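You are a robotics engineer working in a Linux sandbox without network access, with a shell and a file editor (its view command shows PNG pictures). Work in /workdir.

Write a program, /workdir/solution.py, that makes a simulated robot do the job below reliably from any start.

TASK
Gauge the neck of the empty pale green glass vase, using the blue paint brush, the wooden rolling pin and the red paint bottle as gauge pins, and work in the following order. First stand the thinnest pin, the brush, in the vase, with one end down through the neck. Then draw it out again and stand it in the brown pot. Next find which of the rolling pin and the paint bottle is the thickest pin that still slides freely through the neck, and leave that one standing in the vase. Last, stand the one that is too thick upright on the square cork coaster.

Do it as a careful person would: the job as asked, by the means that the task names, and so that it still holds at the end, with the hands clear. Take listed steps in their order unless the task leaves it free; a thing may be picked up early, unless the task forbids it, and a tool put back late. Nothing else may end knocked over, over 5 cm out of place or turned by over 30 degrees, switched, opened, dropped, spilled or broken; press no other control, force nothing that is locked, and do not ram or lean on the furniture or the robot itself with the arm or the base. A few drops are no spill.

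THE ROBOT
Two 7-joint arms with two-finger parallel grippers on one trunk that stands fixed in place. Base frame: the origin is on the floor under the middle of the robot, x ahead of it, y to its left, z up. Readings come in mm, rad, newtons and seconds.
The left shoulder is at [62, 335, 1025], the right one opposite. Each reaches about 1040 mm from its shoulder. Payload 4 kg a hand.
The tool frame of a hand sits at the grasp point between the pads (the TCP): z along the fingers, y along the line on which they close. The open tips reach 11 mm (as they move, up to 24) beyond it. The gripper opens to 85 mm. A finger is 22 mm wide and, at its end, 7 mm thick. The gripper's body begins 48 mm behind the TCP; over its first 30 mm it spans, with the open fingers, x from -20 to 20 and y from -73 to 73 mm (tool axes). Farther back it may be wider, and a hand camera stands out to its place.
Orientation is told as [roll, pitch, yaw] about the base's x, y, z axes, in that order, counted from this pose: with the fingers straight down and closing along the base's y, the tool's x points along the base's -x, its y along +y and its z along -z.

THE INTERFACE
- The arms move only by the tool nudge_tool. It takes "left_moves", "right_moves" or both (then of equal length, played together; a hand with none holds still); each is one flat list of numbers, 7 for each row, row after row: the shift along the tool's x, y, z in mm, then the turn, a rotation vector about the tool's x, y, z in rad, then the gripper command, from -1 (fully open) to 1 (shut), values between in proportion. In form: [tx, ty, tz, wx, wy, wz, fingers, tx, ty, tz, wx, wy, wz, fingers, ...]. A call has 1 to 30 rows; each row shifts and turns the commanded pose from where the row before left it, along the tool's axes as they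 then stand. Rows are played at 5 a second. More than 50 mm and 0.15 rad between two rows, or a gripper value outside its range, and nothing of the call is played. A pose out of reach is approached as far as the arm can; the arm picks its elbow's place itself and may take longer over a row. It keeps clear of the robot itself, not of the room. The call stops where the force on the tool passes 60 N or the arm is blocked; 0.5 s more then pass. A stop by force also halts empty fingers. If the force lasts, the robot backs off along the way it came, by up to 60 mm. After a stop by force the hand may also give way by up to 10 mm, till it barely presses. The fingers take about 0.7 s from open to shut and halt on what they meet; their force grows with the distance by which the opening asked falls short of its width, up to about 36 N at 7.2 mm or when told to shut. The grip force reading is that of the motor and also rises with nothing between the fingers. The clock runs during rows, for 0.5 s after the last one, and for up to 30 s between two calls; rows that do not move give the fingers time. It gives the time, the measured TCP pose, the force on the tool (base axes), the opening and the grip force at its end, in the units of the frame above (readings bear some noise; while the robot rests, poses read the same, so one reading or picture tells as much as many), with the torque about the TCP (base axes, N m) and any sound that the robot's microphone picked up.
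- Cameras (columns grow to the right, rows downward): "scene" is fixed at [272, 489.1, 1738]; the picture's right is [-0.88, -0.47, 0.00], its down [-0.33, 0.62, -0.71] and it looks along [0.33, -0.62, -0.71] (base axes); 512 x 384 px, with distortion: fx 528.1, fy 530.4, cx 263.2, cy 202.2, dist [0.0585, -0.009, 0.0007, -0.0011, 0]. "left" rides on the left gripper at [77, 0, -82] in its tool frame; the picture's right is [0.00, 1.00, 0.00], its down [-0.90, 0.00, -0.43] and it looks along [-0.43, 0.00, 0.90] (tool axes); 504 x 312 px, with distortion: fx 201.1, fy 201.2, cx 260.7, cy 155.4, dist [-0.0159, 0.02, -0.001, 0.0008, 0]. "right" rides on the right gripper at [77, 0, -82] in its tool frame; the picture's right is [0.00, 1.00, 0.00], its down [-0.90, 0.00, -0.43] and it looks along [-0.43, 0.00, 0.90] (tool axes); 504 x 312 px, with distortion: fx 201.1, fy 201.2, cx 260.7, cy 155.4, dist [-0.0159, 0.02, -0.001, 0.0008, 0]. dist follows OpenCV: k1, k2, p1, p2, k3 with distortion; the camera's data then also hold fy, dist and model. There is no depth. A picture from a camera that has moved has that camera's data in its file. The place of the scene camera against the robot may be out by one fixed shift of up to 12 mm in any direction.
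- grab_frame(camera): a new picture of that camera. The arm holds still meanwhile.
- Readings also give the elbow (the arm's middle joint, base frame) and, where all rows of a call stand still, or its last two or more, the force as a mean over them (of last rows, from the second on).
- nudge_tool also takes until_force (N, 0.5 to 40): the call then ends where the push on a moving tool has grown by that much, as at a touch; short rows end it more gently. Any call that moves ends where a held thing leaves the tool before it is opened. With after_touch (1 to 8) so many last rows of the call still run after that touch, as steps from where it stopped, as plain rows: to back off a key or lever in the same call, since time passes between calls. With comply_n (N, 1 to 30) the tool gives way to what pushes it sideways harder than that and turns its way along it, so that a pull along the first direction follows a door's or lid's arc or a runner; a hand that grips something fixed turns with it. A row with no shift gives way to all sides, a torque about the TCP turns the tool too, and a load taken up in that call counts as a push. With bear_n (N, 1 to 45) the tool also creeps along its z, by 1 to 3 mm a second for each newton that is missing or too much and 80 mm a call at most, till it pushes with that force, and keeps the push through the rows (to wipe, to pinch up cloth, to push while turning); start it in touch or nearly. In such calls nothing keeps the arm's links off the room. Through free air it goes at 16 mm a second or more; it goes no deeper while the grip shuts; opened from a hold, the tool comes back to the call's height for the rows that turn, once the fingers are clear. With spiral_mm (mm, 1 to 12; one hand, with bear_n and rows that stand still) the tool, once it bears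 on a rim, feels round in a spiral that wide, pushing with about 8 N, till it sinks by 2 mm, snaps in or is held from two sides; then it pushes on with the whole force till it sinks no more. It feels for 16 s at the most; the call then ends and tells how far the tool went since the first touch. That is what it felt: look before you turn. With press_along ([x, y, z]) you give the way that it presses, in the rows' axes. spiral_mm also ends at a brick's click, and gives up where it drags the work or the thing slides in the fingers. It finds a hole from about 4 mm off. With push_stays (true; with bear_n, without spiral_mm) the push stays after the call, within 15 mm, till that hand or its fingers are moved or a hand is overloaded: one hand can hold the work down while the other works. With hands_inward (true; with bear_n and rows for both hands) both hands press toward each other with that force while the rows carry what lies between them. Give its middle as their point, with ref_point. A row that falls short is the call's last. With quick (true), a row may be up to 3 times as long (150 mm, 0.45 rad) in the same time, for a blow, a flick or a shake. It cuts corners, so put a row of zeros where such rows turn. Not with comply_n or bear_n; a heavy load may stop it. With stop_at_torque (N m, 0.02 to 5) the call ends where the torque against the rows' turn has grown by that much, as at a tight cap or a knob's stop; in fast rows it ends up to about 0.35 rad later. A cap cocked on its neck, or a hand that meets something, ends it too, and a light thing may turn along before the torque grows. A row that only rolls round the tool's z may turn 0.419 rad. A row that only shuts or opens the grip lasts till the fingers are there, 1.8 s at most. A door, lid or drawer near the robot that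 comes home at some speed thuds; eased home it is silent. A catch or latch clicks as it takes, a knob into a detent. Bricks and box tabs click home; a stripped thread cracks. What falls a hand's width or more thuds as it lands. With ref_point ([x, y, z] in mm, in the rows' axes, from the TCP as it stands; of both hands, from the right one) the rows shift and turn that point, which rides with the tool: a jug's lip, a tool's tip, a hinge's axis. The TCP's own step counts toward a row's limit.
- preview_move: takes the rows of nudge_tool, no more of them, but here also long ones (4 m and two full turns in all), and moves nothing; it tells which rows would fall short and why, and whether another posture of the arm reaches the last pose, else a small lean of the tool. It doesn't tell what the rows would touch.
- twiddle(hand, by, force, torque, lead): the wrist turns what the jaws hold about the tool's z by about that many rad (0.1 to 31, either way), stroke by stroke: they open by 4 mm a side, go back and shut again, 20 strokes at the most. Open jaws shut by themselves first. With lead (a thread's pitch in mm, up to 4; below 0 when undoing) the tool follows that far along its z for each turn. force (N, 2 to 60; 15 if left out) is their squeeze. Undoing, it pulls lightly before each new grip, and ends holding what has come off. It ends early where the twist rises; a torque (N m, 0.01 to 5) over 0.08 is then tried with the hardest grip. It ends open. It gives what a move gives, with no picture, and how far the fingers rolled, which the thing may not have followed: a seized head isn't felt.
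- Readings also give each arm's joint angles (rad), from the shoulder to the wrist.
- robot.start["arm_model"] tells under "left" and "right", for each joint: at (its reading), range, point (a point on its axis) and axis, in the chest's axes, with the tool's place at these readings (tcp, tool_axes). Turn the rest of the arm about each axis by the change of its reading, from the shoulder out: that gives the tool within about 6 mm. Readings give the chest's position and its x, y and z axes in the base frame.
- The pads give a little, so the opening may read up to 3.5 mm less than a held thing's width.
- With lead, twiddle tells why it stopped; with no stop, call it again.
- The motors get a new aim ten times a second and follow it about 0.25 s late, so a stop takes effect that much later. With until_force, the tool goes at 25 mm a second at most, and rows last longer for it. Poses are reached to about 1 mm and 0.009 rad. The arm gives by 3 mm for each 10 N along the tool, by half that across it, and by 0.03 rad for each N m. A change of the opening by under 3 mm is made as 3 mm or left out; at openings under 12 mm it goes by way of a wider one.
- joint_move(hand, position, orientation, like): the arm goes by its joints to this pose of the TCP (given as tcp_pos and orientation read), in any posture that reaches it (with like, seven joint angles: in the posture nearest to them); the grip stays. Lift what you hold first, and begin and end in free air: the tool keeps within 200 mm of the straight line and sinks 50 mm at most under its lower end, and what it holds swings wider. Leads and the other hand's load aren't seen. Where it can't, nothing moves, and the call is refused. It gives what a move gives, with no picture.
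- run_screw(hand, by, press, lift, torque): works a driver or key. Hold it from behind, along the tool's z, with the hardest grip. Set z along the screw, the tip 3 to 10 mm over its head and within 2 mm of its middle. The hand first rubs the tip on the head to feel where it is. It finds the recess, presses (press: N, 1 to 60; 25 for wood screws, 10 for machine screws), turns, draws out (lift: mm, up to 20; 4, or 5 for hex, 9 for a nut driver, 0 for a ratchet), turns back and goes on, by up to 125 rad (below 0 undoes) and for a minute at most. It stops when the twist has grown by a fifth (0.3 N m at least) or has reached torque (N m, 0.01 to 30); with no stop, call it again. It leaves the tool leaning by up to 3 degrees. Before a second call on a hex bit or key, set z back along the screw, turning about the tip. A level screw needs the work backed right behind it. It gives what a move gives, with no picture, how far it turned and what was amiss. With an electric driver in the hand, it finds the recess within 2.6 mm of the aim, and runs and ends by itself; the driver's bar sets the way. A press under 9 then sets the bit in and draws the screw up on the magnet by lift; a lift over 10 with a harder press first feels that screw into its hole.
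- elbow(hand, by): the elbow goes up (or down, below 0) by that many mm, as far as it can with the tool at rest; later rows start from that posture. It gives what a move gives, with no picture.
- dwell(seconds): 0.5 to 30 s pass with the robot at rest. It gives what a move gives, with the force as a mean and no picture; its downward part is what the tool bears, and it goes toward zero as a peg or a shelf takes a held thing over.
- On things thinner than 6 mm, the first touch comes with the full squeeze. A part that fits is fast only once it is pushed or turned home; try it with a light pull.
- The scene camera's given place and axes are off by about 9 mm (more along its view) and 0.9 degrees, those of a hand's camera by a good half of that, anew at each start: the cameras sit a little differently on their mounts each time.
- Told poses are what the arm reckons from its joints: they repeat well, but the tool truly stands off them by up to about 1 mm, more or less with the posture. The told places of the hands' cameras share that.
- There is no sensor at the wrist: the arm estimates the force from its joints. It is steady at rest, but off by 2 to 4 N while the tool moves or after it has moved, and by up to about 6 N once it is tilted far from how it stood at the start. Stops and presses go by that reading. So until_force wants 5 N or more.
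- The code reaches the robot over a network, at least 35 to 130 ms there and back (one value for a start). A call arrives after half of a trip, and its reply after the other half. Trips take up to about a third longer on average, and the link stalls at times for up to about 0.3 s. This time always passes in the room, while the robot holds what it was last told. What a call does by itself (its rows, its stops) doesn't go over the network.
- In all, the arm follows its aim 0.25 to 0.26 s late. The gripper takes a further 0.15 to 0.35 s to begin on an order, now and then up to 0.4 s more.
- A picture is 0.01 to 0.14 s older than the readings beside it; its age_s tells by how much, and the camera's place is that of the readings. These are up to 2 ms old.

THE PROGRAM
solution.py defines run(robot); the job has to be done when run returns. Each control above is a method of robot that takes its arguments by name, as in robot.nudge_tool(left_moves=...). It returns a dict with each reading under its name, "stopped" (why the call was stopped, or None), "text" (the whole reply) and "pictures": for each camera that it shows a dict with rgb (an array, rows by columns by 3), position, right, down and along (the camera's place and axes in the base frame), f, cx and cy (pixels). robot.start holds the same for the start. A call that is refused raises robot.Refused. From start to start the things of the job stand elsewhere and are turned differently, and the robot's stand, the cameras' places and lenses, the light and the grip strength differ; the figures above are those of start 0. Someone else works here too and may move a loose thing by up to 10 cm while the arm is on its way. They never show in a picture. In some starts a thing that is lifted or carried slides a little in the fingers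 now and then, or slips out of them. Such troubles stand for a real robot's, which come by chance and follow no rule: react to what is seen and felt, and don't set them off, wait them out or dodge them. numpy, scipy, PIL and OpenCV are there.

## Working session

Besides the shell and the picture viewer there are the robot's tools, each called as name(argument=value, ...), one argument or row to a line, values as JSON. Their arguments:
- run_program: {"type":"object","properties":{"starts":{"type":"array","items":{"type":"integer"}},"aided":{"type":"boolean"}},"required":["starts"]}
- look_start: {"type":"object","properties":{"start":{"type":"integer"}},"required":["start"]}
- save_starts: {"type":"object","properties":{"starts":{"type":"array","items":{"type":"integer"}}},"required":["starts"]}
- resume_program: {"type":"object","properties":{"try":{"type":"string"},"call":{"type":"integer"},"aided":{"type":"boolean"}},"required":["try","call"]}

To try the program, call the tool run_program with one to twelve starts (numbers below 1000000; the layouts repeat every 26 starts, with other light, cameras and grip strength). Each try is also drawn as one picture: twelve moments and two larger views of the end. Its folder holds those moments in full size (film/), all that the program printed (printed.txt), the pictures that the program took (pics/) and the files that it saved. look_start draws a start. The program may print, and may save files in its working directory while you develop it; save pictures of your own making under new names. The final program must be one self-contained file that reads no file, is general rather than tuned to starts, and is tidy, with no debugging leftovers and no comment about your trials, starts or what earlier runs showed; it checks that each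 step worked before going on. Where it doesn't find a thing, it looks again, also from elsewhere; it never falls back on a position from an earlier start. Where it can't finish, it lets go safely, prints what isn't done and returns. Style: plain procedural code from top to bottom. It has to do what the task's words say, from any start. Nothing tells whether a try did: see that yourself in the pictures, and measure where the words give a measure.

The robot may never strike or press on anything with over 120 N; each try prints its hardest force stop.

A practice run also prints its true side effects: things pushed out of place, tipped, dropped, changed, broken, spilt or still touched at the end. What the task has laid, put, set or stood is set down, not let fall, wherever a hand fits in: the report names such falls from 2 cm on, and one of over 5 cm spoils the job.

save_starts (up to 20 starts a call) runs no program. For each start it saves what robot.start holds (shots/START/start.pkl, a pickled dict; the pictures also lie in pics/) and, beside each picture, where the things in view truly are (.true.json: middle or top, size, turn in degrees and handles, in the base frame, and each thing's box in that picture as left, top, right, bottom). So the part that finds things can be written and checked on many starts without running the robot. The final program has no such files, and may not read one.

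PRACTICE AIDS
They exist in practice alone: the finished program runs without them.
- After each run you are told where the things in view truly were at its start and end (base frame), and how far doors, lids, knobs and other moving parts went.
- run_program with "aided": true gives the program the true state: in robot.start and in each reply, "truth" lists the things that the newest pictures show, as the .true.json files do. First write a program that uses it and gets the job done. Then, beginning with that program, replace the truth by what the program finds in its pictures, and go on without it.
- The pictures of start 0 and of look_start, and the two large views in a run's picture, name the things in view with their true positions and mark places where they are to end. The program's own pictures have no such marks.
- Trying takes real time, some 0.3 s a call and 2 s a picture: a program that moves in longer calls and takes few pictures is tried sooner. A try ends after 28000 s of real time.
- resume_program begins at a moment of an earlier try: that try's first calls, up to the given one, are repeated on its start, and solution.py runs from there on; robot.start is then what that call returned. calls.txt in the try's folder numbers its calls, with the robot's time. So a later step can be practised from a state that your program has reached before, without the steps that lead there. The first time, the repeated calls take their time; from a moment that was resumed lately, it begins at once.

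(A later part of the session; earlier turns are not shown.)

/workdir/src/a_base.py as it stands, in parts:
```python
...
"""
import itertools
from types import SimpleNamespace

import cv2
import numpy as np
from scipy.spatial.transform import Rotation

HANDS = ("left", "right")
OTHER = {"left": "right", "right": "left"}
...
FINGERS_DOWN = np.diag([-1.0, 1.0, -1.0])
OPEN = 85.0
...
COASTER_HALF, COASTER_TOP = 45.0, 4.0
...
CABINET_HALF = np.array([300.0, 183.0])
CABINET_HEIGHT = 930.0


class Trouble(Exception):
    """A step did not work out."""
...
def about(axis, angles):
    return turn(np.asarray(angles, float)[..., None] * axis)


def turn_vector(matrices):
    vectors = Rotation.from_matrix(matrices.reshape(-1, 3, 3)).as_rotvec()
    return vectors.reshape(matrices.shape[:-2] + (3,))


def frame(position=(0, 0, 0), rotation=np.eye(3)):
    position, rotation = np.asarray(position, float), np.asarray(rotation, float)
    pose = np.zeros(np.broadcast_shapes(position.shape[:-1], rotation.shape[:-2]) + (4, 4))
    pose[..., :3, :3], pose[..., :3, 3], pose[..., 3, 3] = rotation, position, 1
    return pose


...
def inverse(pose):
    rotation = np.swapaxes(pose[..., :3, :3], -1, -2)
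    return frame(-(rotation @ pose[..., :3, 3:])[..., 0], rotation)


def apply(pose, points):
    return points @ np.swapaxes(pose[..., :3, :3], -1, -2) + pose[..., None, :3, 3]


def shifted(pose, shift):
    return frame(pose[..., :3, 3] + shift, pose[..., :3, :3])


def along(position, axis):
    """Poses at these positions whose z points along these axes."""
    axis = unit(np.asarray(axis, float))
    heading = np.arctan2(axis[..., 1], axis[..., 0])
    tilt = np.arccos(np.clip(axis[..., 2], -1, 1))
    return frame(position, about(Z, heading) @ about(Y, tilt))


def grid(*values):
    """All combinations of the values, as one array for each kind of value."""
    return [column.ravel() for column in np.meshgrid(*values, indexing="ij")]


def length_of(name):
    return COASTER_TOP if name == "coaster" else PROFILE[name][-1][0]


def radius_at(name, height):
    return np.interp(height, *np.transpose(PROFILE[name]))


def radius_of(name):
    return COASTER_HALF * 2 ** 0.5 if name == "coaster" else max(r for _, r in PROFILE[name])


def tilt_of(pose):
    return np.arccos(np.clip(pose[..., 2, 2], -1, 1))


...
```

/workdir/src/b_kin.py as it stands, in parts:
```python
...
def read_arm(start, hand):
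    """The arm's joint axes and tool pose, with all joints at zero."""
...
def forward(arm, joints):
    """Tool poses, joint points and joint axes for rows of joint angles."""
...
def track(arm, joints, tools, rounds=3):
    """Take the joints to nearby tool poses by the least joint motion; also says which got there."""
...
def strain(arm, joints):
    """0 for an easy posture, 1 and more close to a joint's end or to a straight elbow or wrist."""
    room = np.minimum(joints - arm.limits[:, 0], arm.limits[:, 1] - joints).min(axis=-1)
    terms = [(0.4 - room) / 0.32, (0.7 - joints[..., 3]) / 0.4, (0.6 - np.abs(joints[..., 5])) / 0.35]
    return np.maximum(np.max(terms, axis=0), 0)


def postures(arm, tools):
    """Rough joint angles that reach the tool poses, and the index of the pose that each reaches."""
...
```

```bash
cd /workdir && cat > src/c_clear.py <<'E'
# ---------------------------------------------------------------- clearance

def tip_reach(opening):
    """How far the finger tips stand beyond the TCP."""
    return np.sqrt(57.15 ** 2 - (opening / 2 - 4.9) ** 2) - 32.6


def pad_spheres(opening):
    """Spheres, as rows of x, y, z and radius in the tool frame, that cover the finger pads."""
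    return np.array([(x, side * (opening / 2 + 5), tip_reach(opening) - back, 5.5)
                     for x in (-6, 6) for side in (-1, 1) for back in (5, 18, 31)])


def body_spheres(opening):
    """Spheres that cover the finger links, the gripper's body, its cameras and the wrist."""
    knuckle = np.array([opening / 2 + 14, tip_reach(opening) - 50])
    crank = np.array([58, -72 - 20 * opening / OPEN])
    paired = [(x, *link, 14) for x in (-6, 6) for link in (knuckle, (knuckle + crank) / 2, crank)]
    paired += [(0, opening / 4 + 10, tip_reach(opening) - 68, 19), (0, 18, -88, 26),
               (80, 10, -100, 21), (54, 28, -155, 25), (-36, 8, -104, 22)]
    single = [(0, 0, z, 42) for z in (-122, -150, -185, -220, -250)]
    single += [(55, 0, -117, 12), (54, 0, -155, 25), (0, 0, -280, 50), (0, 0, -310, 64)]
    return np.array(paired + [(x, -y, z, r) for x, y, z, r in paired] + single)


def thing_spheres(name, pose):
    radius = radius_of(name)
    heights = np.linspace(radius, length_of(name) - 4 if name == "bottle" else length_of(name) - radius, 14)
    return np.column_stack([apply(pose, heights[:, None] * Z), radius_at(name, heights) + 1])


def placed(poses, spheres):
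    centres = apply(poses, spheres[:, :3])
    return np.concatenate([centres, np.broadcast_to(spheres[:, 3:], centres.shape[:-1] + (1,))], axis=-1)


def link_spheres(points):
    """Spheres that cover the upper arm and the forearm, from the joints' points."""
    shares = np.linspace(0, 1, 6)[:, None]
    upper = points[:, 1:2] + (points[:, 3:4] - points[:, 1:2]) * shares
    fore = points[:, 3:4] + (points[:, 5:6] - points[:, 3:4]) * shares[1:-1]
    radii = np.broadcast_to(np.array([68, 54, 52, 52, 56, 70, 58, 50, 46, 48.0])[:, None], (len(points), 10, 1))
    return np.concatenate([np.concatenate([upper, fore], axis=1), radii], axis=-1)


def arm_spheres(arm, joints, on_tool):
    tools, points, _ = forward(arm, joints)
    return np.concatenate([placed(tools, on_tool), link_spheres(points)], axis=1)


def solid(pose, half_sizes, radius=0.0):
    """A box about the pose, widened in its x and y by the radius: with no width, a cylinder."""
    return inverse(pose), np.array(half_sizes, float), radius


def box(pose, low, high):
    return solid(pose @ frame(np.add(low, high) / 2), np.subtract(high, low) / 2)


def thing_solids(name, pose):
    if name == "coaster":
        return [box(pose, (-COASTER_HALF, -COASTER_HALF, 0), (COASTER_HALF, COASTER_HALF, COASTER_TOP))]
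    parts = {"bottle": [(0, 128, 25), (128, 172, 15)], "vase": [(0, 80, 44), (80, 136, 38)]}
    return [solid(pose @ frame(Z * (low + high) / 2), (0, 0, (high - low) / 2), radius)
            for low, high, radius in parts.get(name, [(0, length_of(name), radius_of(name))])]


def cabinet_solid(cell):
    return box(cell.cabinet, (*-CABINET_HALF, -CABINET_HEIGHT), (*CABINET_HALF, 0))


def room_solids(cell):
    """The wall behind the cabinet, and the plants beyond its far side."""
    wall, side = CABINET_HALF
    return [box(cell.cabinet, (wall + WALL_GAP, -2000, -1000), (wall + 500, 2000, 2000)),
            box(cell.cabinet, (-1200, side + 50, -1000), (-100, 1000, 235)),
            box(cell.cabinet, (-100, side + 70, -1000), (wall, 1000, 130)),
            box(cell.cabinet, (-1200, side, -1000), (-520, 1000, 800))]


def obstacles(cell, leave_out=()):
    """All that a hand must keep clear of, apart from the other arm."""
    if cell.cabinet is None:
        return [box(frame(), (260, -1000, 0), (1400, 1000, CABINET_HEIGHT + 220))]
    solids = room_solids(cell) + ([] if "cabinet" in leave_out else [cabinet_solid(cell)])
    for name, pose in cell.things.items():
        if name not in leave_out and name != cell.held:
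            solids += thing_solids(name, pose)
    return solids


def clearance(spheres, solids, others=None):
    """The least gap of each set of spheres to the solids and to some other spheres."""
    centres, radii = spheres[..., :3], spheres[..., 3]
    gaps = np.full(radii.shape, 1000.0)
    for to_solid, half_sizes, radius in solids:
        out = np.abs(centres @ to_solid[:3, :3].T + to_solid[:3, 3]) - half_sizes
        dx, dy, dz = out[..., 0], out[..., 1], out[..., 2]
        across = np.hypot(np.maximum(dx, 0), np.maximum(dy, 0)) + np.minimum(np.maximum(dx, dy), 0) - radius
        gap = np.hypot(np.maximum(across, 0), np.maximum(dz, 0)) + np.minimum(np.maximum(across, dz), 0)
        gaps = np.minimum(gaps, gap)
    if others is not None:
        between = cdist(centres.reshape(-1, 3), others[:, :3]) - others[:, 3]
        gaps = np.minimum(gaps, between.min(axis=1).reshape(gaps.shape))
    return (gaps - radii).min(axis=-1)


def hand_spheres(cell, hand):
    """Spheres in the tool frame that cover the hand as it is now, and what it holds."""
    opening = opening_of(cell, hand)
    spheres = [pad_spheres(opening), body_spheres(opening)]
    if cell.held and cell.holder == hand:
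        spheres.append(thing_spheres(cell.held, cell.in_hand))
    return np.vstack(spheres)


def resting_spheres(cell, hand, joints=None):
    """A whole arm as an obstacle to the other one, with some room to spare."""
    joints = joints_of(cell, hand) if joints is None else joints
    return arm_spheres(cell.arms[hand], joints[None], hand_spheres(cell, hand))[0] + [0, 0, 0, 25]


E
cat > src/d_move.py <<'E'
# ---------------------------------------------------------------- moving

def tool_of(cell, hand):
    rotation = Rotation.from_euler("xyz", cell.reading[hand + "_orientation"]).as_matrix()
    return frame(cell.reading[hand + "_tcp_pos"], rotation @ FINGERS_DOWN)


def joints_of(cell, hand):
    return np.array(cell.reading[hand + "_joint angles"])


def opening_of(cell, hand):
    return float(np.clip(cell.reading[hand + "_grip_width"], 0, OPEN))


def take_reading(cell, reply):
    cell.reading = reply
    if cell.held:
        cell.things[cell.held] = tool_of(cell, cell.holder) @ cell.in_hand


def play(cell, hand, steps, **options):
    """Play rows of shifts and turns, with the grip as it was last ordered."""
    rows = np.column_stack([steps, np.full(len(steps), 1 - 2 * cell.asked[hand] / OPEN)])
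    take_reading(cell, cell.robot.nudge_tool(**{hand + "_moves": rows.ravel().tolist()}, **options))


def set_fingers(cell, hand, opening):
    cell.asked[hand] = opening
    play(cell, hand, np.zeros((1, 6)))
    play(cell, hand, np.zeros((2, 6)))


def move_straight(cell, hand, goal, step=20.0, **options):
    """Move the tool along a straight line, by so many mm a row; says whether it ran to the end."""
    way = inverse(tool_of(cell, hand)) @ goal
    twist = turn_vector(way[:3, :3])
    count = int(max(np.linalg.norm(way[:3, 3]) / step, np.linalg.norm(twist) / 0.06) + 1)
    shifts = way[:3, 3] / count @ about(twist / count, np.arange(count))
    steps = np.column_stack([shifts, np.tile(twist / count, (count, 1))])
    for first in range(0, count, 30):
        play(cell, hand, steps[first:first + 30], **options)
        if cell.reading["stopped"]:
            return False
    return np.linalg.norm(tool_of(cell, hand)[:3, 3] - goal[:3, 3]) < 4


def find_route(cell, hand, goal, margin=25.0):
    """Postures that lead, by straight joint moves clear of everything, to the goal posture."""
    arm, start = cell.arms[hand], joints_of(cell, hand)
    on_tool, solids = hand_spheres(cell, hand), obstacles(cell)
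    other_arm = resting_spheres(cell, OTHER[hand])
    ends = np.array([start, goal])
    end_gaps = clearance(arm_spheres(arm, ends, on_tool), solids, other_arm)
    carries_bottle = cell.held == "bottle" and cell.holder == hand
    most_tilt = tilt_of(forward(arm, ends)[0] @ cell.in_hand).max() + 0.6 if carries_bottle else None

    def free(joints):
        wanted = np.minimum((end_gaps - 2 + 30 * cdist(joints, ends)).min(axis=1), margin)
        good = clearance(arm_spheres(arm, joints, on_tool), solids, other_arm) >= wanted
        if carries_bottle:
            good &= tilt_of(forward(arm, joints)[0] @ cell.in_hand) < most_tilt
        return good

    def free_between(a, b):
        return free(np.linspace(a, b, int(np.linalg.norm(b - a) / 0.025) + 3)).all()

    if free_between(start, goal):
        return ends
    spread = cell.dice.uniform(0.05, 0.6, (500, 1)) * [1, 1, 0.6, 1, 1.3, 1.3, 1]
    nodes = start + (goal - start) * cell.dice.uniform(0, 1, (500, 1)) + spread * cell.dice.normal(size=(500, 7))
    nodes = np.clip(nodes, arm.limits[:, 0] + 0.12, arm.limits[:, 1] - 0.12)
    nodes = nodes[nodes[:, 3] > 0.3]
    nodes = np.vstack([ends, nodes[free(nodes)][:200]])
    weighted = nodes * [2, 2, 1.5, 1.5, 1, 1, 0.6]
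    costs, checked = cdist(weighted, weighted) + 0.25, set()
    for _ in range(400):
        total, previous = dijkstra(costs, indices=1, return_predecessors=True)
        if not np.isfinite(total[0]):
            break
        chain = [0]
        while chain[-1] != 1:
            chain.append(previous[chain[-1]])
        for a, b in itertools.pairwise(chain):
            if (a, b) not in checked and not free_between(nodes[a], nodes[b]):
                costs[a, b] = costs[b, a] = 0
                break
            checked.add((a, b))
        else:
            return nodes[chain]
    return None


def hops(arm, start, end):
    """Cut a straight joint move into pieces over which the tool goes nearly straight."""
    for count in range(1, 12):
        joints = np.linspace(start, end, 2 * count + 1)
        places = forward(arm, joints)[0][:, :3, 3]
        bulge = np.linalg.norm(places[1::2] - (places[:-1:2] + places[2::2]) / 2, axis=1).max()
        if bulge < 35 and np.abs(end - start).max() / count < 1.6:
            break
    return joints[2::2]


def follow_route(cell, hand, route):
    arm = cell.arms[hand]
    for joints in np.vstack([hops(arm, a, b) for a, b in itertools.pairwise(route)]):
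        tool = forward(arm, joints[None])[0][0]
        rotation = Rotation.from_matrix(tool[:3, :3] @ FINGERS_DOWN)
        with warnings.catch_warnings(action="ignore"):
            orientation = rotation.as_euler("xyz").tolist()
        try:
            take_reading(cell, cell.robot.joint_move(hand=hand, position=tool[:3, 3].tolist(),
                                                     orientation=orientation, like=joints.tolist()))
        except cell.robot.Refused as reason:
            raise Trouble(f"the {hand} arm refused a move: {reason}") from None
        if np.linalg.norm(tool_of(cell, hand)[:3, 3] - tool[:3, 3]) > 12:
            raise Trouble(f"the {hand} arm was held up on its way")


def travel(cell, hand, tools, costs=0.0):
    """Bring the hand to the handiest of these poses; says whether it could reach one."""
    arm = cell.arms[hand]
    joints, index = postures(arm, tools)
    if not len(joints):
        return False
    joints, arrived = track(arm, joints, tools[index])
    gaps = clearance(arm_spheres(arm, joints, hand_spheres(cell, hand)), obstacles(cell),
                     resting_spheres(cell, OTHER[hand]))
    costs = np.broadcast_to(costs, len(tools))[index] + posture_cost(arm, joints)
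    costs = costs + 0.5 * np.abs(joints - joints_of(cell, hand)).max(axis=1)
    usable = np.flatnonzero(arrived & (gaps > 25))
    for i in usable[np.argsort(costs[usable])][:4]:
        route = find_route(cell, hand, joints[i])
        if route is not None:
            follow_route(cell, hand, route)
            return True
    return False


def posture_cost(arm, joints):
    """Low for postures with the elbow up and room at all joints."""
    return strain(arm, joints) ** 2 + 0.5 * np.abs(np.sin(joints[:, 1]) * np.sin(joints[:, 2]))


def view_poses(cell, hand, target, distance, heading, dip, roll):
    """Tool poses from which the hand's camera has the target a little above the middle of its picture."""
    sight = about(Z, heading) @ about(Y, dip)
    rotation = sight @ about(X, roll) @ about(Y, 0.17) @ np.column_stack([-Y, -Z, X])
    return frame(target - sight[..., 0] * np.asarray(distance)[..., None], rotation) @ inverse(cell.mounts[hand])


E
python3 - <<'E'
import re
p='/workdir/src/a_base.py';s=open(p).read()
s=s.replace("import itertools\n","import itertools\nimport warnings\n").replace("from scipy.spatial.transform","from scipy.sparse.csgraph import dijkstra\nfrom scipy.spatial.distance import cdist\nfrom scipy.spatial.transform")
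s=s.replace("CABINET_HEIGHT = 930.0\n","CABINET_HEIGHT = 930.0\nWALL_GAP = 5.0\n")
open(p,'w').write(s)
E
cat > dev/survey_tail.py <<'E'
import pickle,time
def told_pose(p): return frame(p['position'],Rotation.from_matrix(np.column_stack([p['right'],p['down'],p['along']])).as_matrix())
def run(robot):
    np.set_printoptions(precision=2,suppress=True,linewidth=150)
    s=robot.start
    cell=SimpleNamespace(robot=robot,reading=s,arms={h:read_arm(s,h) for h in HANDS},asked={h:OPEN for h in HANDS},cabinet=None,things={},held=None,holder=None,in_hand=None,dice=np.random.default_rng(0))
    cell.mounts={h:inverse(tool_of(cell,h))@told_pose(s['pictures'][h]) for h in HANDS}
    log=[(c,s['pictures'][c],s) for c in ('scene','left','right')]
    def grab(c):
        x=robot.grab_frame(camera=c); log.append((c,x['pictures'][c],dict(cell.reading,truth=x.get('truth'))))
    for h in HANDS:
        t=tool_of(cell,h)
        if t[2,3]<1195: move_straight(cell,h,shifted(t,Z*(1200-t[2,3])))
    mid=np.array([680,0,930.])
    def go(h,target,dist,heading,dip,roll):
        a=grid([0,25,50,80],[-15,0,15],[-8,0,8],[-15,0,15])
        t=time.time();t0=cell.reading['time']
        ok=travel(cell,h,view_poses(cell,h,np.array(target,float),dist+a[0],*np.radians([heading+a[1],dip+a[2],roll+a[3]])),a[0]/50+(abs(a[1])+2*abs(a[2])+abs(a[3]))/30)
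        print(h,ok,tool_of(cell,h)[:3,3],joints_of(cell,h),'%.1f real %.1f sim'%(time.time()-t,cell.reading['time']-t0))
        grab(h)
    go('left',[650,60,930],560,-50,50,0)
    go('right',[680,-20,930],400,10,60,80)
    go('right',[720,-80,930],360,20,72,0)
    go('right',[680,-20,930],400,40,55,-70)
    go('right',[680,-20,930],560,45,50,0)
    go('left',[640,60,930],400,-20,60,-80)
    go('left',[600,100,930],360,-30,72,0)
    go('left',[640,40,930],400,-45,55,70)
    go('left',[650,60,930],560,-50,50,0)
    grab('scene')
    pickle.dump(log,open('log.pkl','wb'))
E
cat src/[a-d]_*.py dev/survey_tail.py > solution.py
```

```text
(no output)
```

run_program(
  starts=[3,6],
  aided=true,
)

```text
start 3: the program ran to its end; ended at 64 s after 35 calls; force stops 0; side effects: none; picture: runs/006_start3/film.png
truly, at the start (base frame, mm): paint brush middle [678.0, -162.0, 933.0], turned -47.0 degrees; daisy vase top [663.0, 258.0, 935.0], turned -162.0 degrees; pinch pot top [487.0, 131.0, 935.0], turned 131.0 degrees; rolling pin middle [760.0, 73.0, 947.0], turned 82.0 degrees; paint bottle middle [951.0, -46.0, 1016.0], turned -131.0 degrees; cork coaster middle [799.0, -169.0, 932.0], turned -23.0 degrees; glazed pot middle [487.0, 131.0, 965.0], turned 131.0 degrees; daisy vase middle [663.0, 258.0, 998.0], turned -162.0 degrees
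truly, at the end (base frame, mm): paint brush middle [678.0, -162.0, 933.0], turned -47.0 degrees; daisy vase top [663.0, 258.0, 935.0], turned -162.0 degrees; pinch pot top [487.0, 131.0, 935.0], turned 131.0 degrees; rolling pin middle [760.0, 73.0, 947.0], turned 82.0 degrees; paint bottle middle [951.0, -46.0, 1016.0], turned -131.0 degrees; cork coaster middle [799.0, -169.0, 932.0], turned -23.0 degrees; glazed pot middle [487.0, 131.0, 965.0], turned 131.0 degrees; daisy vase middle [663.0, 258.0, 998.0], turned -162.0 degrees; bunch of daisies middle [765.0, 495.0, 948.0], turned -45.0 degrees
left True [ 434.2  317.  1249.6] [-0.59 -0.09  0.11  1.72 -0.96  1.54  1.62] 2.2 real 5.0 sim
right True [ 550.8    9.7 1205.4] [ 0.83  0.6  -0.03  0.64  0.5   1.72 -2.01] 3.1 real 6.4 sim
right True [ 583.  -130.7 1210. ] [-0.35  0.33 -1.07  1.27  0.48  1.15 -0.34] 2.9 real 6.4 sim
right True [ 586.5 -163.4 1212.2] [-0.02  0.34 -0.04  1.09 -0.55  1.44  1.97] 4.2 real 9.0 sim
right True [ 442.9 -258.5 1249.9] [-0.43 -0.21  0.06  1.82 -0.95  1.29  1.43] 1.2 real 2.7 sim
left True [ 508.7   53.  1205.4] [ 0.76  0.3  -0.06  1.12 -2.68 -1.46  1.24] 5.4 real 11.7 sim
left True [ 473.7  172.  1208.3] [ 2.01 -0.52  1.    1.62 -2.45 -1.26  2.69] 2.6 real 5.8 sim
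left True [ 559.2  190.5 1212.2] [-0.09  0.32 -0.02  1.12 -0.59  1.53  2.11] 5.4 real 12.0 sim
left True [ 434.2  316.7 1249.5] [-0.69 -0.09  0.03  1.72 -0.97  1.55  1.64] 1.1 real 2.4 sim

start 6: the program ran to its end; ended at 73 s after 38 calls; force stops 0; side effects: none; picture: runs/006_start6/film.png
truly, at the start (base frame, mm): paint brush middle [652.0, 24.0, 934.0], turned 12.0 degrees; daisy vase top [674.0, 284.0, 935.0], turned -150.0 degrees; pinch pot top [529.0, 69.0, 935.0], turned 44.0 degrees; rolling pin middle [778.0, 0.0, 947.0], turned 45.0 degrees; paint bottle middle [790.0, -94.0, 1016.0], turned 15.0 degrees; cork coaster middle [880.0, -187.0, 932.0], turned 141.0 degrees; glazed pot middle [529.0, 69.0, 965.0], turned 44.0 degrees; daisy vase middle [674.0, 284.0, 998.0], turned -150.0 degrees
truly, at the end (base frame, mm): paint brush middle [652.0, 24.0, 934.0], turned 12.0 degrees; daisy vase top [674.0, 284.0, 935.0], turned -150.0 degrees; pinch pot top [529.0, 69.0, 935.0], turned 44.0 degrees; rolling pin middle [778.0, 0.0, 947.0], turned 45.0 degrees; paint bottle middle [790.0, -94.0, 1016.0], turned 15.0 degrees; cork coaster middle [880.0, -187.0, 932.0], turned 141.0 degrees; daisy vase middle [674.0, 284.0, 998.0], turned -150.0 degrees; glazed pot middle [529.0, 69.0, 965.0], turned 44.0 degrees; bunch of daisies middle [765.0, 495.0, 948.0], turned -45.0 degrees
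left True [ 432.   319.2 1248.1] [-0.64 -0.09  0.09  1.73 -0.96  1.55  1.64] 2.7 real 5.4 sim
right True [ 552.2   10.3 1206.1] [ 0.81  0.61 -0.1   0.63 -2.59 -1.73  1.12] 6.4 real 14.2 sim
right True [ 583.  -129.  1209.8] [-0.39  0.36 -1.16  1.27 -2.6  -1.17  2.76] 2.8 real 6.4 sim
right True [ 584.9 -163.7 1211.9] [-0.01  0.34 -0.03  1.1  -0.55  1.44  1.97] 5.0 real 10.6 sim
right True [ 441.3 -257.3 1250.2] [-0.44 -0.21  0.04  1.82 -0.95  1.3   1.42] 1.2 real 2.6 sim
left True [ 506.8   50.3 1205.7] [ 0.77  0.3  -0.06  1.11 -2.69 -1.48  1.24] 5.6 real 11.9 sim
left True [ 471.6  174.5 1208.6] [ 2.   -0.53  0.99  1.62 -2.45 -1.27  2.69] 2.7 real 5.8 sim
left True [ 559.8  193.8 1211.5] [-0.09  0.32 -0.01  1.13 -0.59  1.53  2.12] 5.8 real 11.9 sim
left True [ 432.1  319.5 1248.5] [-0.69 -0.08  0.04  1.73 -0.97  1.56  1.65] 1.1 real 2.4 sim
```

```bash
cd /workdir && sed -i 's/costs = costs + 0.5 \* np.abs(joints - joints_of(cell, hand)).max(axis=1)/costs = costs + 0.5 * np.linalg.norm(joints - joints_of(cell, hand), axis=1)/' src/d_move.py && sed -i "s/^        print(h,ok.*/        if not ok: print('FAIL',h,target)/" dev/survey_tail.py && cat src/[a-d]_*.py dev/survey_tail.py > solution.py && python3 - <<'E'
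import cv2,numpy as np,pickle
log=pickle.load(open('runs/006_start3/log.pkl','rb'))
ims=[cv2.resize(l[1]['rgb'][:,:,::-1],(504,312)) for l in log[1:]]
cv2.imwrite('dev/v.png',np.vstack([np.hstack(ims[i:i+4]) for i in range(0,len(ims),4)]))
E
```

```text
(no output)
```

run_program(
  starts=[0,8,9,15,17,22,24,33,44,45],
  aided=true,
)

```text
start 0: the program ran to its end; ended at 75 s after 38 calls; force stops 0; side effects: none; picture: runs/007_start0/film.png
truly, at the start (base frame, mm): paint brush middle [686.0, -14.0, 934.0], turned -143.0 degrees; daisy vase top [510.0, 98.0, 935.0], turned -116.0 degrees; pinch pot top [525.0, -130.0, 935.0], turned 143.0 degrees; rolling pin middle [764.0, -127.0, 947.0], turned -124.0 degrees; paint bottle middle [805.0, -281.0, 1016.0], turned -137.0 degrees; cork coaster middle [919.0, -138.0, 932.0], turned 57.0 degrees; daisy vase middle [510.0, 98.0, 998.0], turned -116.0 degrees; glazed pot middle [525.0, -130.0, 965.0], turned 143.0 degrees
truly, at the end (base frame, mm): paint brush middle [686.0, -14.0, 934.0], turned -143.0 degrees; daisy vase top [510.0, 98.0, 935.0], turned -116.0 degrees; pinch pot top [525.0, -130.0, 935.0], turned 143.0 degrees; rolling pin middle [764.0, -127.0, 947.0], turned -124.0 degrees; paint bottle middle [805.0, -281.0, 1016.0], turned -137.0 degrees; cork coaster middle [919.0, -138.0, 932.0], turned 57.0 degrees; glazed pot middle [525.0, -130.0, 965.0], turned 143.0 degrees; daisy vase middle [510.0, 98.0, 998.0], turned -116.0 degrees; bunch of daisies middle [694.0, 424.0, 948.0], turned -45.0 degrees

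start 8: the program ran to its end; ended at 73 s after 34 calls; force stops 0; side effects: none; picture: runs/007_start8/film.png
truly, at the start (base frame, mm): paint brush middle [652.0, 113.0, 934.0], turned 137.0 degrees; daisy vase top [649.0, 265.0, 935.0], turned 56.0 degrees; pinch pot top [554.0, 106.0, 935.0], turned 7.0 degrees; rolling pin middle [812.0, 13.0, 947.0], turned -124.0 degrees; paint bottle middle [801.0, -168.0, 1016.0], turned -109.0 degrees; cork coaster middle [944.0, -109.0, 932.0], turned 102.0 degrees; glazed pot middle [554.0, 106.0, 965.0], turned 7.0 degrees; daisy vase middle [649.0, 265.0, 998.0], turned 56.0 degrees
truly, at the end (base frame, mm): paint brush middle [652.0, 113.0, 934.0], turned 137.0 degrees; daisy vase top [649.0, 265.0, 935.0], turned 56.0 degrees; pinch pot top [554.0, 106.0, 935.0], turned 7.0 degrees; rolling pin middle [812.0, 13.0, 947.0], turned -124.0 degrees; paint bottle middle [801.0, -168.0, 1016.0], turned -109.0 degrees; cork coaster middle [944.0, -109.0, 932.0], turned 102.0 degrees; daisy vase middle [649.0, 265.0, 998.0], turned 56.0 degrees; glazed pot middle [554.0, 106.0, 965.0], turned 7.0 degrees; bunch of daisies middle [765.0, 495.0, 948.0], turned -45.0 degrees

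start 9: the program ran to its end; ended at 76 s after 35 calls; force stops 0; side effects: none; picture: runs/007_start9/film.png
truly, at the start (base frame, mm): paint brush middle [689.0, 52.0, 934.0], turned 67.0 degrees; daisy vase top [573.0, 128.0, 935.0], turned 126.0 degrees; pinch pot top [392.0, 29.0, 935.0], turned -134.0 degrees; rolling pin middle [707.0, -70.0, 947.0], turned 45.0 degrees; paint bottle middle [648.0, -215.0, 1016.0], turned 125.0 degrees; cork coaster middle [847.0, -62.0, 932.0], turned -31.0 degrees; daisy vase middle [573.0, 128.0, 998.0], turned 126.0 degrees; glazed pot middle [392.0, 29.0, 965.0], turned -134.0 degrees; bunch of daisies middle [694.0, 424.0, 948.0], turned -45.0 degrees
truly, at the end (base frame, mm): paint brush middle [689.0, 52.0, 934.0], turned 67.0 degrees; daisy vase top [573.0, 128.0, 935.0], turned 126.0 degrees; pinch pot top [392.0, 29.0, 935.0], turned -134.0 degrees; rolling pin middle [707.0, -70.0, 947.0], turned 45.0 degrees; paint bottle middle [648.0, -215.0, 1016.0], turned 125.0 degrees; cork coaster middle [847.0, -62.0, 932.0], turned -31.0 degrees; daisy vase middle [573.0, 128.0, 998.0], turned 126.0 degrees; bunch of daisies middle [694.0, 424.0, 948.0], turned -45.0 degrees; glazed pot middle [392.0, 29.0, 965.0], turned -134.0 degrees

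start 15: the program ran to its end; ended at 76 s after 37 calls; force stops 0; side effects: none; picture: runs/007_start15/film.png
truly, at the start (base frame, mm): paint brush middle [660.0, 86.0, 934.0], turned 41.0 degrees; daisy vase top [526.0, 124.0, 935.0], turned -54.0 degrees; pinch pot top [511.0, -23.0, 935.0], turned 159.0 degrees; rolling pin middle [655.0, -25.0, 947.0], turned -134.0 degrees; paint bottle middle [891.0, -165.0, 1016.0], turned 92.0 degrees; cork coaster middle [829.0, -12.0, 932.0], turned 116.0 degrees; daisy vase middle [526.0, 124.0, 998.0], turned -54.0 degrees; glazed pot middle [511.0, -23.0, 965.0], turned 159.0 degrees; bunch of daisies middle [729.0, 459.0, 948.0], turned -45.0 degrees
truly, at the end (base frame, mm): paint brush middle [660.0, 86.0, 934.0], turned 41.0 degrees; daisy vase top [526.0, 124.0, 935.0], turned -54.0 degrees; pinch pot top [511.0, -23.0, 935.0], turned 159.0 degrees; rolling pin middle [655.0, -25.0, 947.0], turned -134.0 degrees; paint bottle middle [891.0, -165.0, 1016.0], turned 92.0 degrees; cork coaster middle [829.0, -12.0, 932.0], turned 116.0 degrees; daisy vase middle [526.0, 124.0, 998.0], turned -54.0 degrees; glazed pot middle [511.0, -23.0, 965.0], turned 159.0 degrees; bunch of daisies middle [729.0, 459.0, 948.0], turned -45.0 degrees

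start 17: the program ran to its end; ended at 77 s after 37 calls; force stops 0; side effects: none; picture: runs/007_start17/film.png
truly, at the start (base frame, mm): paint brush middle [709.0, -71.0, 934.0], turned -135.0 degrees; daisy vase top [641.0, 180.0, 935.0], turned 46.0 degrees; pinch pot top [553.0, -71.0, 935.0], turned 100.0 degrees; rolling pin middle [742.0, -106.0, 947.0], turned 45.0 degrees; paint bottle middle [706.0, -303.0, 1016.0], turned 168.0 degrees; cork coaster middle [777.0, -186.0, 932.0], turned -144.0 degrees; glazed pot middle [553.0, -71.0, 965.0], turned 100.0 degrees; daisy vase middle [641.0, 180.0, 998.0], turned 46.0 degrees
truly, at the end (base frame, mm): paint brush middle [709.0, -71.0, 934.0], turned -135.0 degrees; daisy vase top [641.0, 180.0, 935.0], turned 46.0 degrees; pinch pot top [553.0, -71.0, 935.0], turned 100.0 degrees; rolling pin middle [742.0, -106.0, 947.0], turned 45.0 degrees; paint bottle middle [706.0, -303.0, 1016.0], turned 168.0 degrees; cork coaster middle [777.0, -186.0, 932.0], turned -144.0 degrees; daisy vase middle [641.0, 180.0, 998.0], turned 46.0 degrees; glazed pot middle [553.0, -71.0, 965.0], turned 100.0 degrees; bunch of daisies middle [729.0, 389.0, 948.0], turned -45.0 degrees

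start 22: the program ran to its end; ended at 74 s after 37 calls; force stops 0; side effects: none; picture: runs/007_start22/film.png
truly, at the start (base frame, mm): paint brush middle [498.0, -23.0, 934.0], turned 66.0 degrees; daisy vase top [556.0, 183.0, 935.0], turned 91.0 degrees; pinch pot top [411.0, 29.0, 935.0], turned 135.0 degrees; rolling pin middle [712.0, -114.0, 947.0], turned 123.0 degrees; paint bottle middle [727.0, -250.0, 1016.0], turned 132.0 degrees; cork coaster middle [827.0, -80.0, 932.0], turned -136.0 degrees; daisy vase middle [556.0, 183.0, 998.0], turned 91.0 degrees; glazed pot middle [411.0, 29.0, 965.0], turned 135.0 degrees; bunch of daisies middle [659.0, 459.0, 948.0], turned -45.0 degrees
truly, at the end (base frame, mm): paint brush middle [498.0, -23.0, 934.0], turned 66.0 degrees; daisy vase top [556.0, 183.0, 935.0], turned 91.0 degrees; rolling pin middle [712.0, -114.0, 947.0], turned 123.0 degrees; paint bottle middle [727.0, -250.0, 1016.0], turned 132.0 degrees; cork coaster middle [827.0, -80.0, 932.0], turned -136.0 degrees; daisy vase middle [556.0, 183.0, 998.0], turned 91.0 degrees; bunch of daisies middle [659.0, 459.0, 948.0], turned -45.0 degrees; glazed pot middle [411.0, 29.0, 965.0], turned 135.0 degrees

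start 24: the program ran to its end; ended at 76 s after 35 calls; force stops 0; side effects: none; picture: runs/007_start24/film.png
truly, at the start (base frame, mm): paint brush middle [572.0, 7.0, 934.0], turned -143.0 degrees; daisy vase top [561.0, 162.0, 935.0], turned 58.0 degrees; pinch pot top [516.0, 51.0, 935.0], turned -47.0 degrees; rolling pin middle [781.0, -163.0, 947.0], turned -45.0 degrees; paint bottle middle [767.0, -281.0, 1016.0], turned 107.0 degrees; cork coaster middle [738.0, 118.0, 932.0], turned 30.0 degrees; daisy vase middle [561.0, 162.0, 998.0], turned 58.0 degrees; glazed pot middle [516.0, 51.0, 965.0], turned -47.0 degrees; bunch of daisies middle [729.0, 460.0, 948.0], turned -45.0 degrees
truly, at the end (base frame, mm): paint brush middle [572.0, 7.0, 934.0], turned -143.0 degrees; daisy vase top [561.0, 162.0, 935.0], turned 58.0 degrees; rolling pin middle [781.0, -163.0, 947.0], turned -45.0 degrees; paint bottle middle [767.0, -281.0, 1016.0], turned 107.0 degrees; cork coaster middle [738.0, 118.0, 932.0], turned 30.0 degrees; daisy vase middle [561.0, 162.0, 998.0], turned 58.0 degrees; glazed pot middle [516.0, 51.0, 965.0], turned -47.0 degrees; bunch of daisies middle [729.0, 460.0, 948.0], turned -45.0 degrees

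start 33: the program ran to its end; ended at 72 s after 33 calls; force stops 0; side effects: none; picture: runs/007_start33/film.png
truly, at the start (base frame, mm): paint brush middle [644.0, -103.0, 934.0], turned 61.0 degrees; daisy vase top [729.0, 120.0, 935.0], turned -51.0 degrees; pinch pot top [581.0, 77.0, 935.0], turned 100.0 degrees; rolling pin middle [778.0, -71.0, 947.0], turned 45.0 degrees; paint bottle middle [790.0, -267.0, 1016.0], turned -24.0 degrees; cork coaster middle [861.0, -120.0, 932.0], turned -65.0 degrees; glazed pot middle [581.0, 77.0, 965.0], turned 100.0 degrees; daisy vase middle [729.0, 120.0, 998.0], turned -51.0 degrees
truly, at the end (base frame, mm): paint brush middle [644.0, -103.0, 934.0], turned 61.0 degrees; daisy vase top [729.0, 120.0, 935.0], turned -51.0 degrees; pinch pot top [581.0, 77.0, 935.0], turned 100.0 degrees; rolling pin middle [778.0, -71.0, 947.0], turned 45.0 degrees; paint bottle middle [790.0, -267.0, 1016.0], turned -24.0 degrees; cork coaster middle [861.0, -120.0, 932.0], turned -65.0 degrees; glazed pot middle [581.0, 77.0, 965.0], turned 100.0 degrees; bunch of daisies middle [765.0, 424.0, 948.0], turned -45.0 degrees; daisy vase middle [729.0, 120.0, 998.0], turned -51.0 degrees

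start 44: the program ran to its end; ended at 73 s after 34 calls; force stops 0; side effects: none; picture: runs/007_start44/film.png
truly, at the start (base frame, mm): paint brush middle [595.0, -51.0, 934.0], turned 46.0 degrees; daisy vase top [671.0, 148.0, 935.0], turned -133.0 degrees; pinch pot top [580.0, 82.0, 935.0], turned 1.0 degrees; rolling pin middle [670.0, -44.0, 947.0], turned 44.0 degrees; paint bottle middle [769.0, -238.0, 1016.0], turned -130.0 degrees; cork coaster middle [911.0, -117.0, 932.0], turned -60.0 degrees; glazed pot middle [580.0, 82.0, 965.0], turned 1.0 degrees; daisy vase middle [671.0, 148.0, 998.0], turned -133.0 degrees
truly, at the end (base frame, mm): paint brush middle [595.0, -51.0, 934.0], turned 46.0 degrees; daisy vase top [671.0, 148.0, 935.0], turned -133.0 degrees; pinch pot top [580.0, 82.0, 935.0], turned 1.0 degrees; rolling pin middle [670.0, -44.0, 947.0], turned 44.0 degrees; paint bottle middle [769.0, -238.0, 1016.0], turned -130.0 degrees; cork coaster middle [911.0, -117.0, 932.0], turned -60.0 degrees; daisy vase middle [671.0, 148.0, 998.0], turned -133.0 degrees; glazed pot middle [580.0, 82.0, 965.0], turned 1.0 degrees; bunch of daisies middle [729.0, 459.0, 948.0], turned -45.0 degrees

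start 45: the program ran to its end; ended at 74 s after 34 calls; force stops 0; side effects: none; picture: runs/007_start45/film.png
truly, at the start (base frame, mm): paint brush middle [528.0, 25.0, 934.0], turned 59.0 degrees; daisy vase top [626.0, 188.0, 935.0], turned 52.0 degrees; pinch pot top [395.0, 74.0, 935.0], turned -172.0 degrees; rolling pin middle [780.0, -39.0, 947.0], turned 124.0 degrees; paint bottle middle [682.0, -177.0, 1016.0], turned -129.0 degrees; cork coaster middle [702.0, -295.0, 932.0], turned -124.0 degrees; glazed pot middle [395.0, 74.0, 965.0], turned -172.0 degrees; daisy vase middle [626.0, 188.0, 998.0], turned 52.0 degrees
truly, at the end (base frame, mm): paint brush middle [528.0, 25.0, 934.0], turned 59.0 degrees; daisy vase top [626.0, 188.0, 935.0], turned 52.0 degrees; pinch pot top [395.0, 74.0, 935.0], turned -172.0 degrees; rolling pin middle [780.0, -39.0, 947.0], turned 124.0 degrees; paint bottle middle [682.0, -177.0, 1016.0], turned -129.0 degrees; cork coaster middle [702.0, -295.0, 932.0], turned -124.0 degrees; daisy vase middle [626.0, 188.0, 998.0], turned 52.0 degrees; bunch of daisies middle [659.0, 460.0, 948.0], turned -45.0 degrees; glazed pot middle [395.0, 74.0, 965.0], turned -172.0 degrees
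```

View /workdir/dev/v.png

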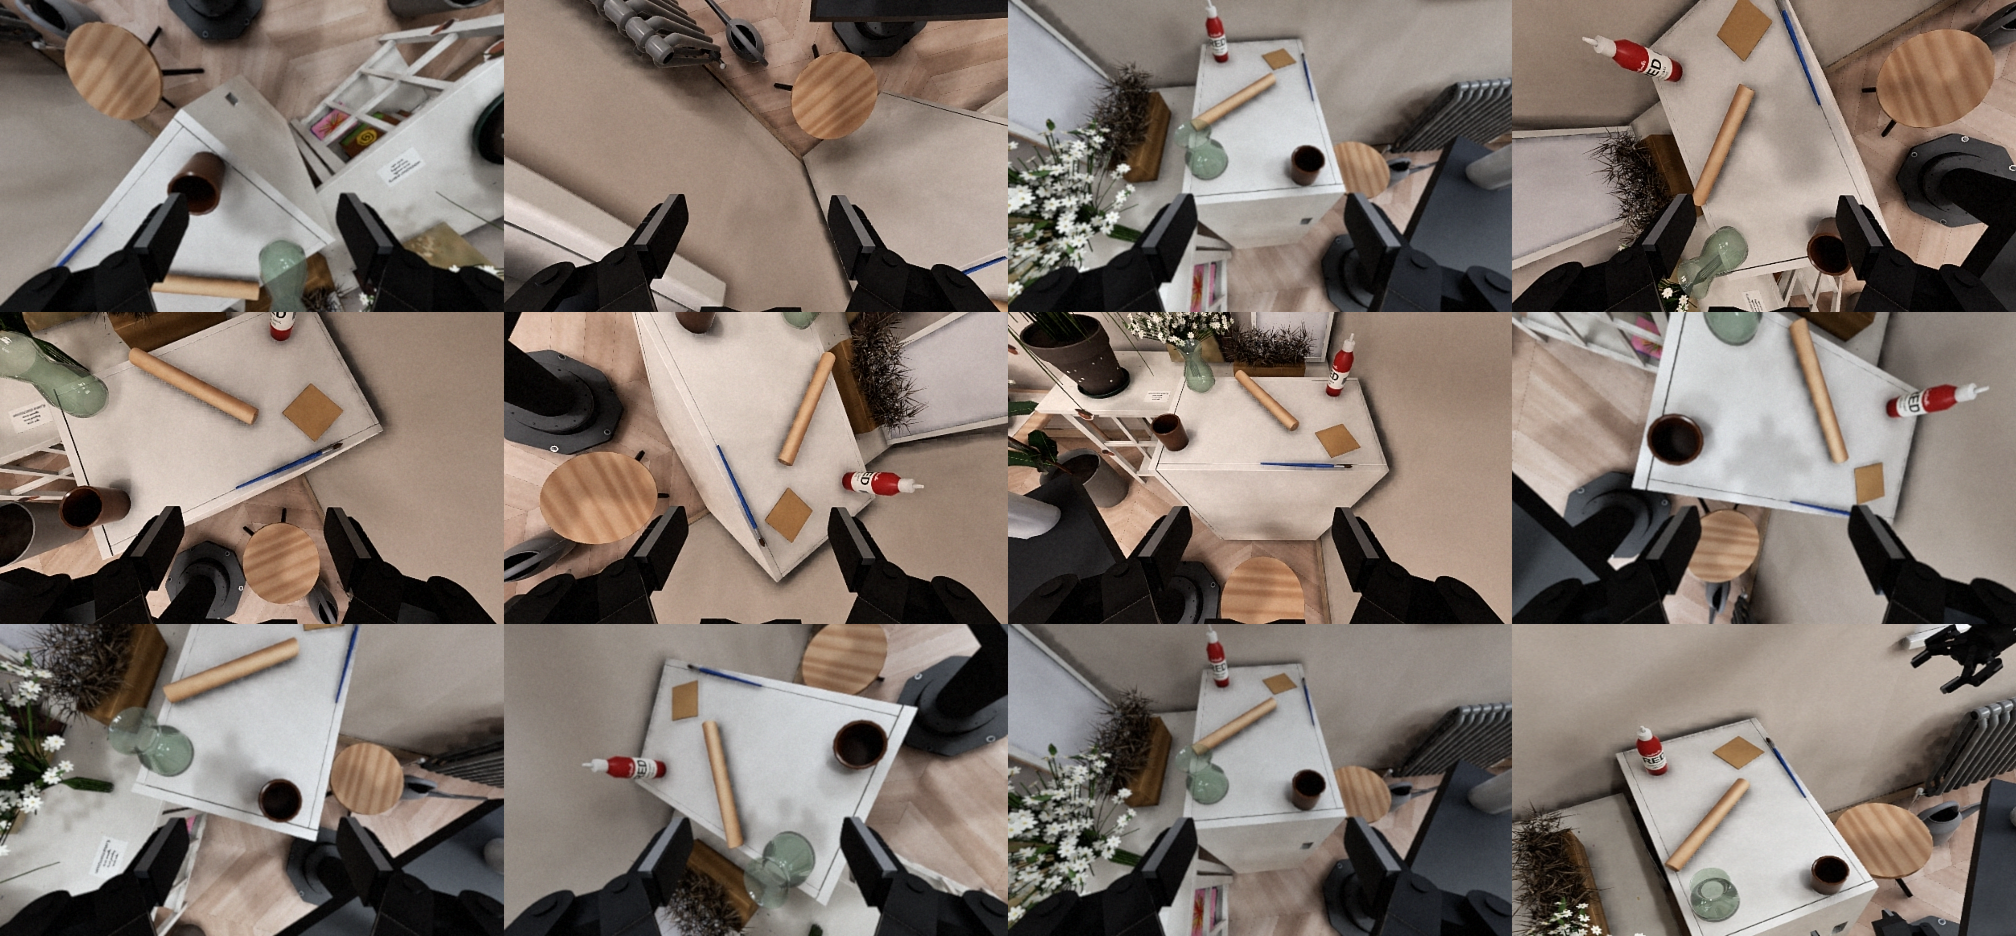

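```bash
cd /workdir && cat > dev/common.py <<'E'
import glob,pickle,time,sys,os
for _f in sorted(glob.glob('/workdir/src/[a-y]_*.py')): exec(compile(open(_f).read(),_f,'exec'))
np.set_printoptions(precision=2,suppress=True,linewidth=170)
TN={'paint brush':'brush','rolling pin':'rolling pin','paint bottle':'bottle','daisy vase':'vase','glazed pot':'pot','cork coaster':'coaster'}
def truth_poses(truth,out=None):
    out={} if out is None else out
    for t in truth or []:
        if 'centre' not in t: continue
        c=np.array(t['centre']);y=np.radians(t['yaw'])
        if t['name']=='bunch of daisies': out['daisies']=frame(c);continue
        n=TN.get(t['name'])
        if n is None: continue
        if n in('brush','rolling pin'):
            a=np.array([np.cos(y),np.sin(y),0]);out[n]=along(c-a*length_of(n)/2,a)
        else: out[n]=frame(c-Z*length_of(n)/2,about(Z,y))
    return out
def surveys():
    return sorted(glob.glob('/workdir/runs/00[67]_start*/log.pkl'))
def log_truth(log):
    out={}
    for l in log: truth_poses(l[2].get('truth'),out)
    return out
E
cat > dev/col.py <<'E'
exec(open('/workdir/dev/common.py').read())
import matplotlib
E
python3 dev/col.py; cat > dev/col.py <<'E'
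exec(open('/workdir/dev/common.py').read())
def proj(c,P):
    d=(np.atleast_2d(P)-c['position'])@np.array([c['right'],c['down'],c['along']]).T
    K=np.array([[c['f'],0,c['cx']],[0,c['fy'],c['cy']],[0,0,1]])
    return cv2.projectPoints(d,np.zeros(3),np.zeros(3),K,c['dist'])[0][:,0]
S={}
for f in surveys():
    log=pickle.load(open(f,'rb'));T=log_truth(log)
    cab=frame(T['daisies'][:3,3]*[1,1,0]+Z*930,about(Z,-np.pi/4))@frame([299,-358,0])
    for cam,c,r in [log[0]]+log[3:]:
        im=c['rgb'].astype(float);H,W=im.shape[:2]
        def samp(P):
            p=np.round(proj(c,P)).astype(int);ok=(p[:,0]>=0)&(p[:,0]<W)&(p[:,1]>=0)&(p[:,1]<(H if cam=='scene' else 190))
            return im[p[ok,1],p[ok,0]]
        a=grid(np.arange(-270,271,15),np.arange(-150,151,15),[0]);tp=samp(apply(cab,np.column_stack(a)))
        tp=tp[tp.sum(1)>np.percentile(tp.sum(1),30)];white=np.median(tp,0)
        S.setdefault('white',[]).append(white[None]);S.setdefault('table',[]).append(tp/white)
        S.setdefault('wall',[]).append(samp(apply(cab,np.column_stack(grid([320],np.arange(-400,-200,20),np.arange(-300,100,20)))))/white)
        S.setdefault('floor',[]).append(samp(apply(cab,np.column_stack(grid(np.arange(-900,-300,30),np.arange(-600,0,30),[-930]))))/white)
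        for n,hs in dict(brush=np.arange(60,165,8),vase=np.arange(15,70,5),pot=np.arange(20,60,5),bottle=np.arange(100,120,3),coaster=[2]).items():
            S.setdefault(n,[]).append(samp(apply(T[n],np.array(hs)[:,None]*Z))/white)
        S.setdefault('pin',[]).append(samp(apply(T['rolling pin'],np.arange(20,260,15)[:,None]*Z))/white)
        S.setdefault('vasetop',[]).append(samp(apply(T['vase'],np.arange(125,140,5)[:,None]*Z))/white)
np.set_printoptions(precision=3)
for n,v in S.items():
    v=np.vstack(v)
    if n=='white': print(np.percentile(v,[0,10,50,90,100],axis=0),np.percentile(v/v[:,1:2],[0,10,50,90,100],axis=0));continue
    s=v.sum(1,keepdims=True)+1e-6;c=v/s
    print(n,len(v),'\n  lum',np.percentile(s/3,[2,10,50,90,98]),'\n  r',np.percentile(c[:,0],[2,10,50,90,98]),'g',np.percentile(c[:,1],[2,10,50,90,98]),'b',np.percentile(c[:,2],[2,10,50,90,98]))
E
python3 dev/col.py
```

```text
[[147.  154.  149. ]
 [174.1 168.2 167.2]
 [199.5 195.  194. ]
 [220.9 213.9 213. ]
 [232.  237.  251. ]] [[0.899 1.    0.935]
 [0.985 1.    0.966]
 [1.026 1.    1.   ]
 [1.064 1.    1.019]
 [1.089 1.    1.071]]
table 63035 
  lum [0.799 0.867 1.    1.094 1.159] 
  r [0.325 0.329 0.333 0.339 0.361] g [0.33  0.332 0.334 0.336 0.338] b [0.308 0.328 0.333 0.337 0.34 ]
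wall 12356 
  lum [0.365 0.72  0.811 0.983 1.049] 
  r [0.33  0.333 0.349 0.356 0.442] g [0.317 0.329 0.332 0.334 0.336] b [0.237 0.311 0.318 0.333 0.336]
floor 15991 
  lum [0.017 0.048 0.746 1.12  1.235] 
  r [0.3   0.316 0.341 0.383 0.419] g [0.281 0.321 0.331 0.337 0.364] b [0.254 0.292 0.324 0.355 0.374]
brush 1768 
  lum [0.179 0.261 0.506 0.931 1.019] 
  r [0.111 0.15  0.27  0.331 0.338] g [0.25  0.267 0.306 0.332 0.334] b [0.331 0.336 0.422 0.582 0.633]
vase 1201 
  lum [0.498 0.588 0.686 0.82  0.922] 
  r [0.309 0.313 0.319 0.329 0.334] g [0.339 0.342 0.358 0.366 0.369] b [0.311 0.316 0.324 0.33  0.334]
pot 836 
  lum [0.    0.004 0.021 0.22  0.309] 
  r [0.    0.328 0.493 1.    1.   ] g [0.    0.    0.29  0.338 0.5  ] b [0.    0.    0.21  0.304 0.419]
bottle 617 
  lum [0.17  0.19  0.279 0.553 1.009] 
  r [0.334 0.42  0.734 0.795 0.842] g [0.085 0.11  0.137 0.296 0.333] b [0.07  0.095 0.129 0.292 0.332]
coaster 113 
  lum [0.441 0.498 0.565 0.651 0.69 ] 
  r [0.432 0.435 0.445 0.454 0.547] g [0.255 0.331 0.336 0.339 0.341] b [0.204 0.213 0.219 0.227 0.234]
pin 2025 
  lum [0.344 0.542 0.748 0.869 0.923] 
  r [0.352 0.389 0.41  0.439 0.464] g [0.318 0.324 0.332 0.336 0.338] b [0.218 0.236 0.258 0.276 0.317]
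vasetop 296 
  lum [0.346 0.483 0.778 0.909 1.02 ] 
  r [0.313 0.321 0.327 0.336 0.351] g [0.341 0.344 0.348 0.353 0.357] b [0.294 0.317 0.325 0.331 0.341]Traceback (most recent call last):
  File "/workdir/dev/col.py", line 2, in <module>
    import matplotlib
ModuleNotFoundError: No module named 'matplotlib'
```

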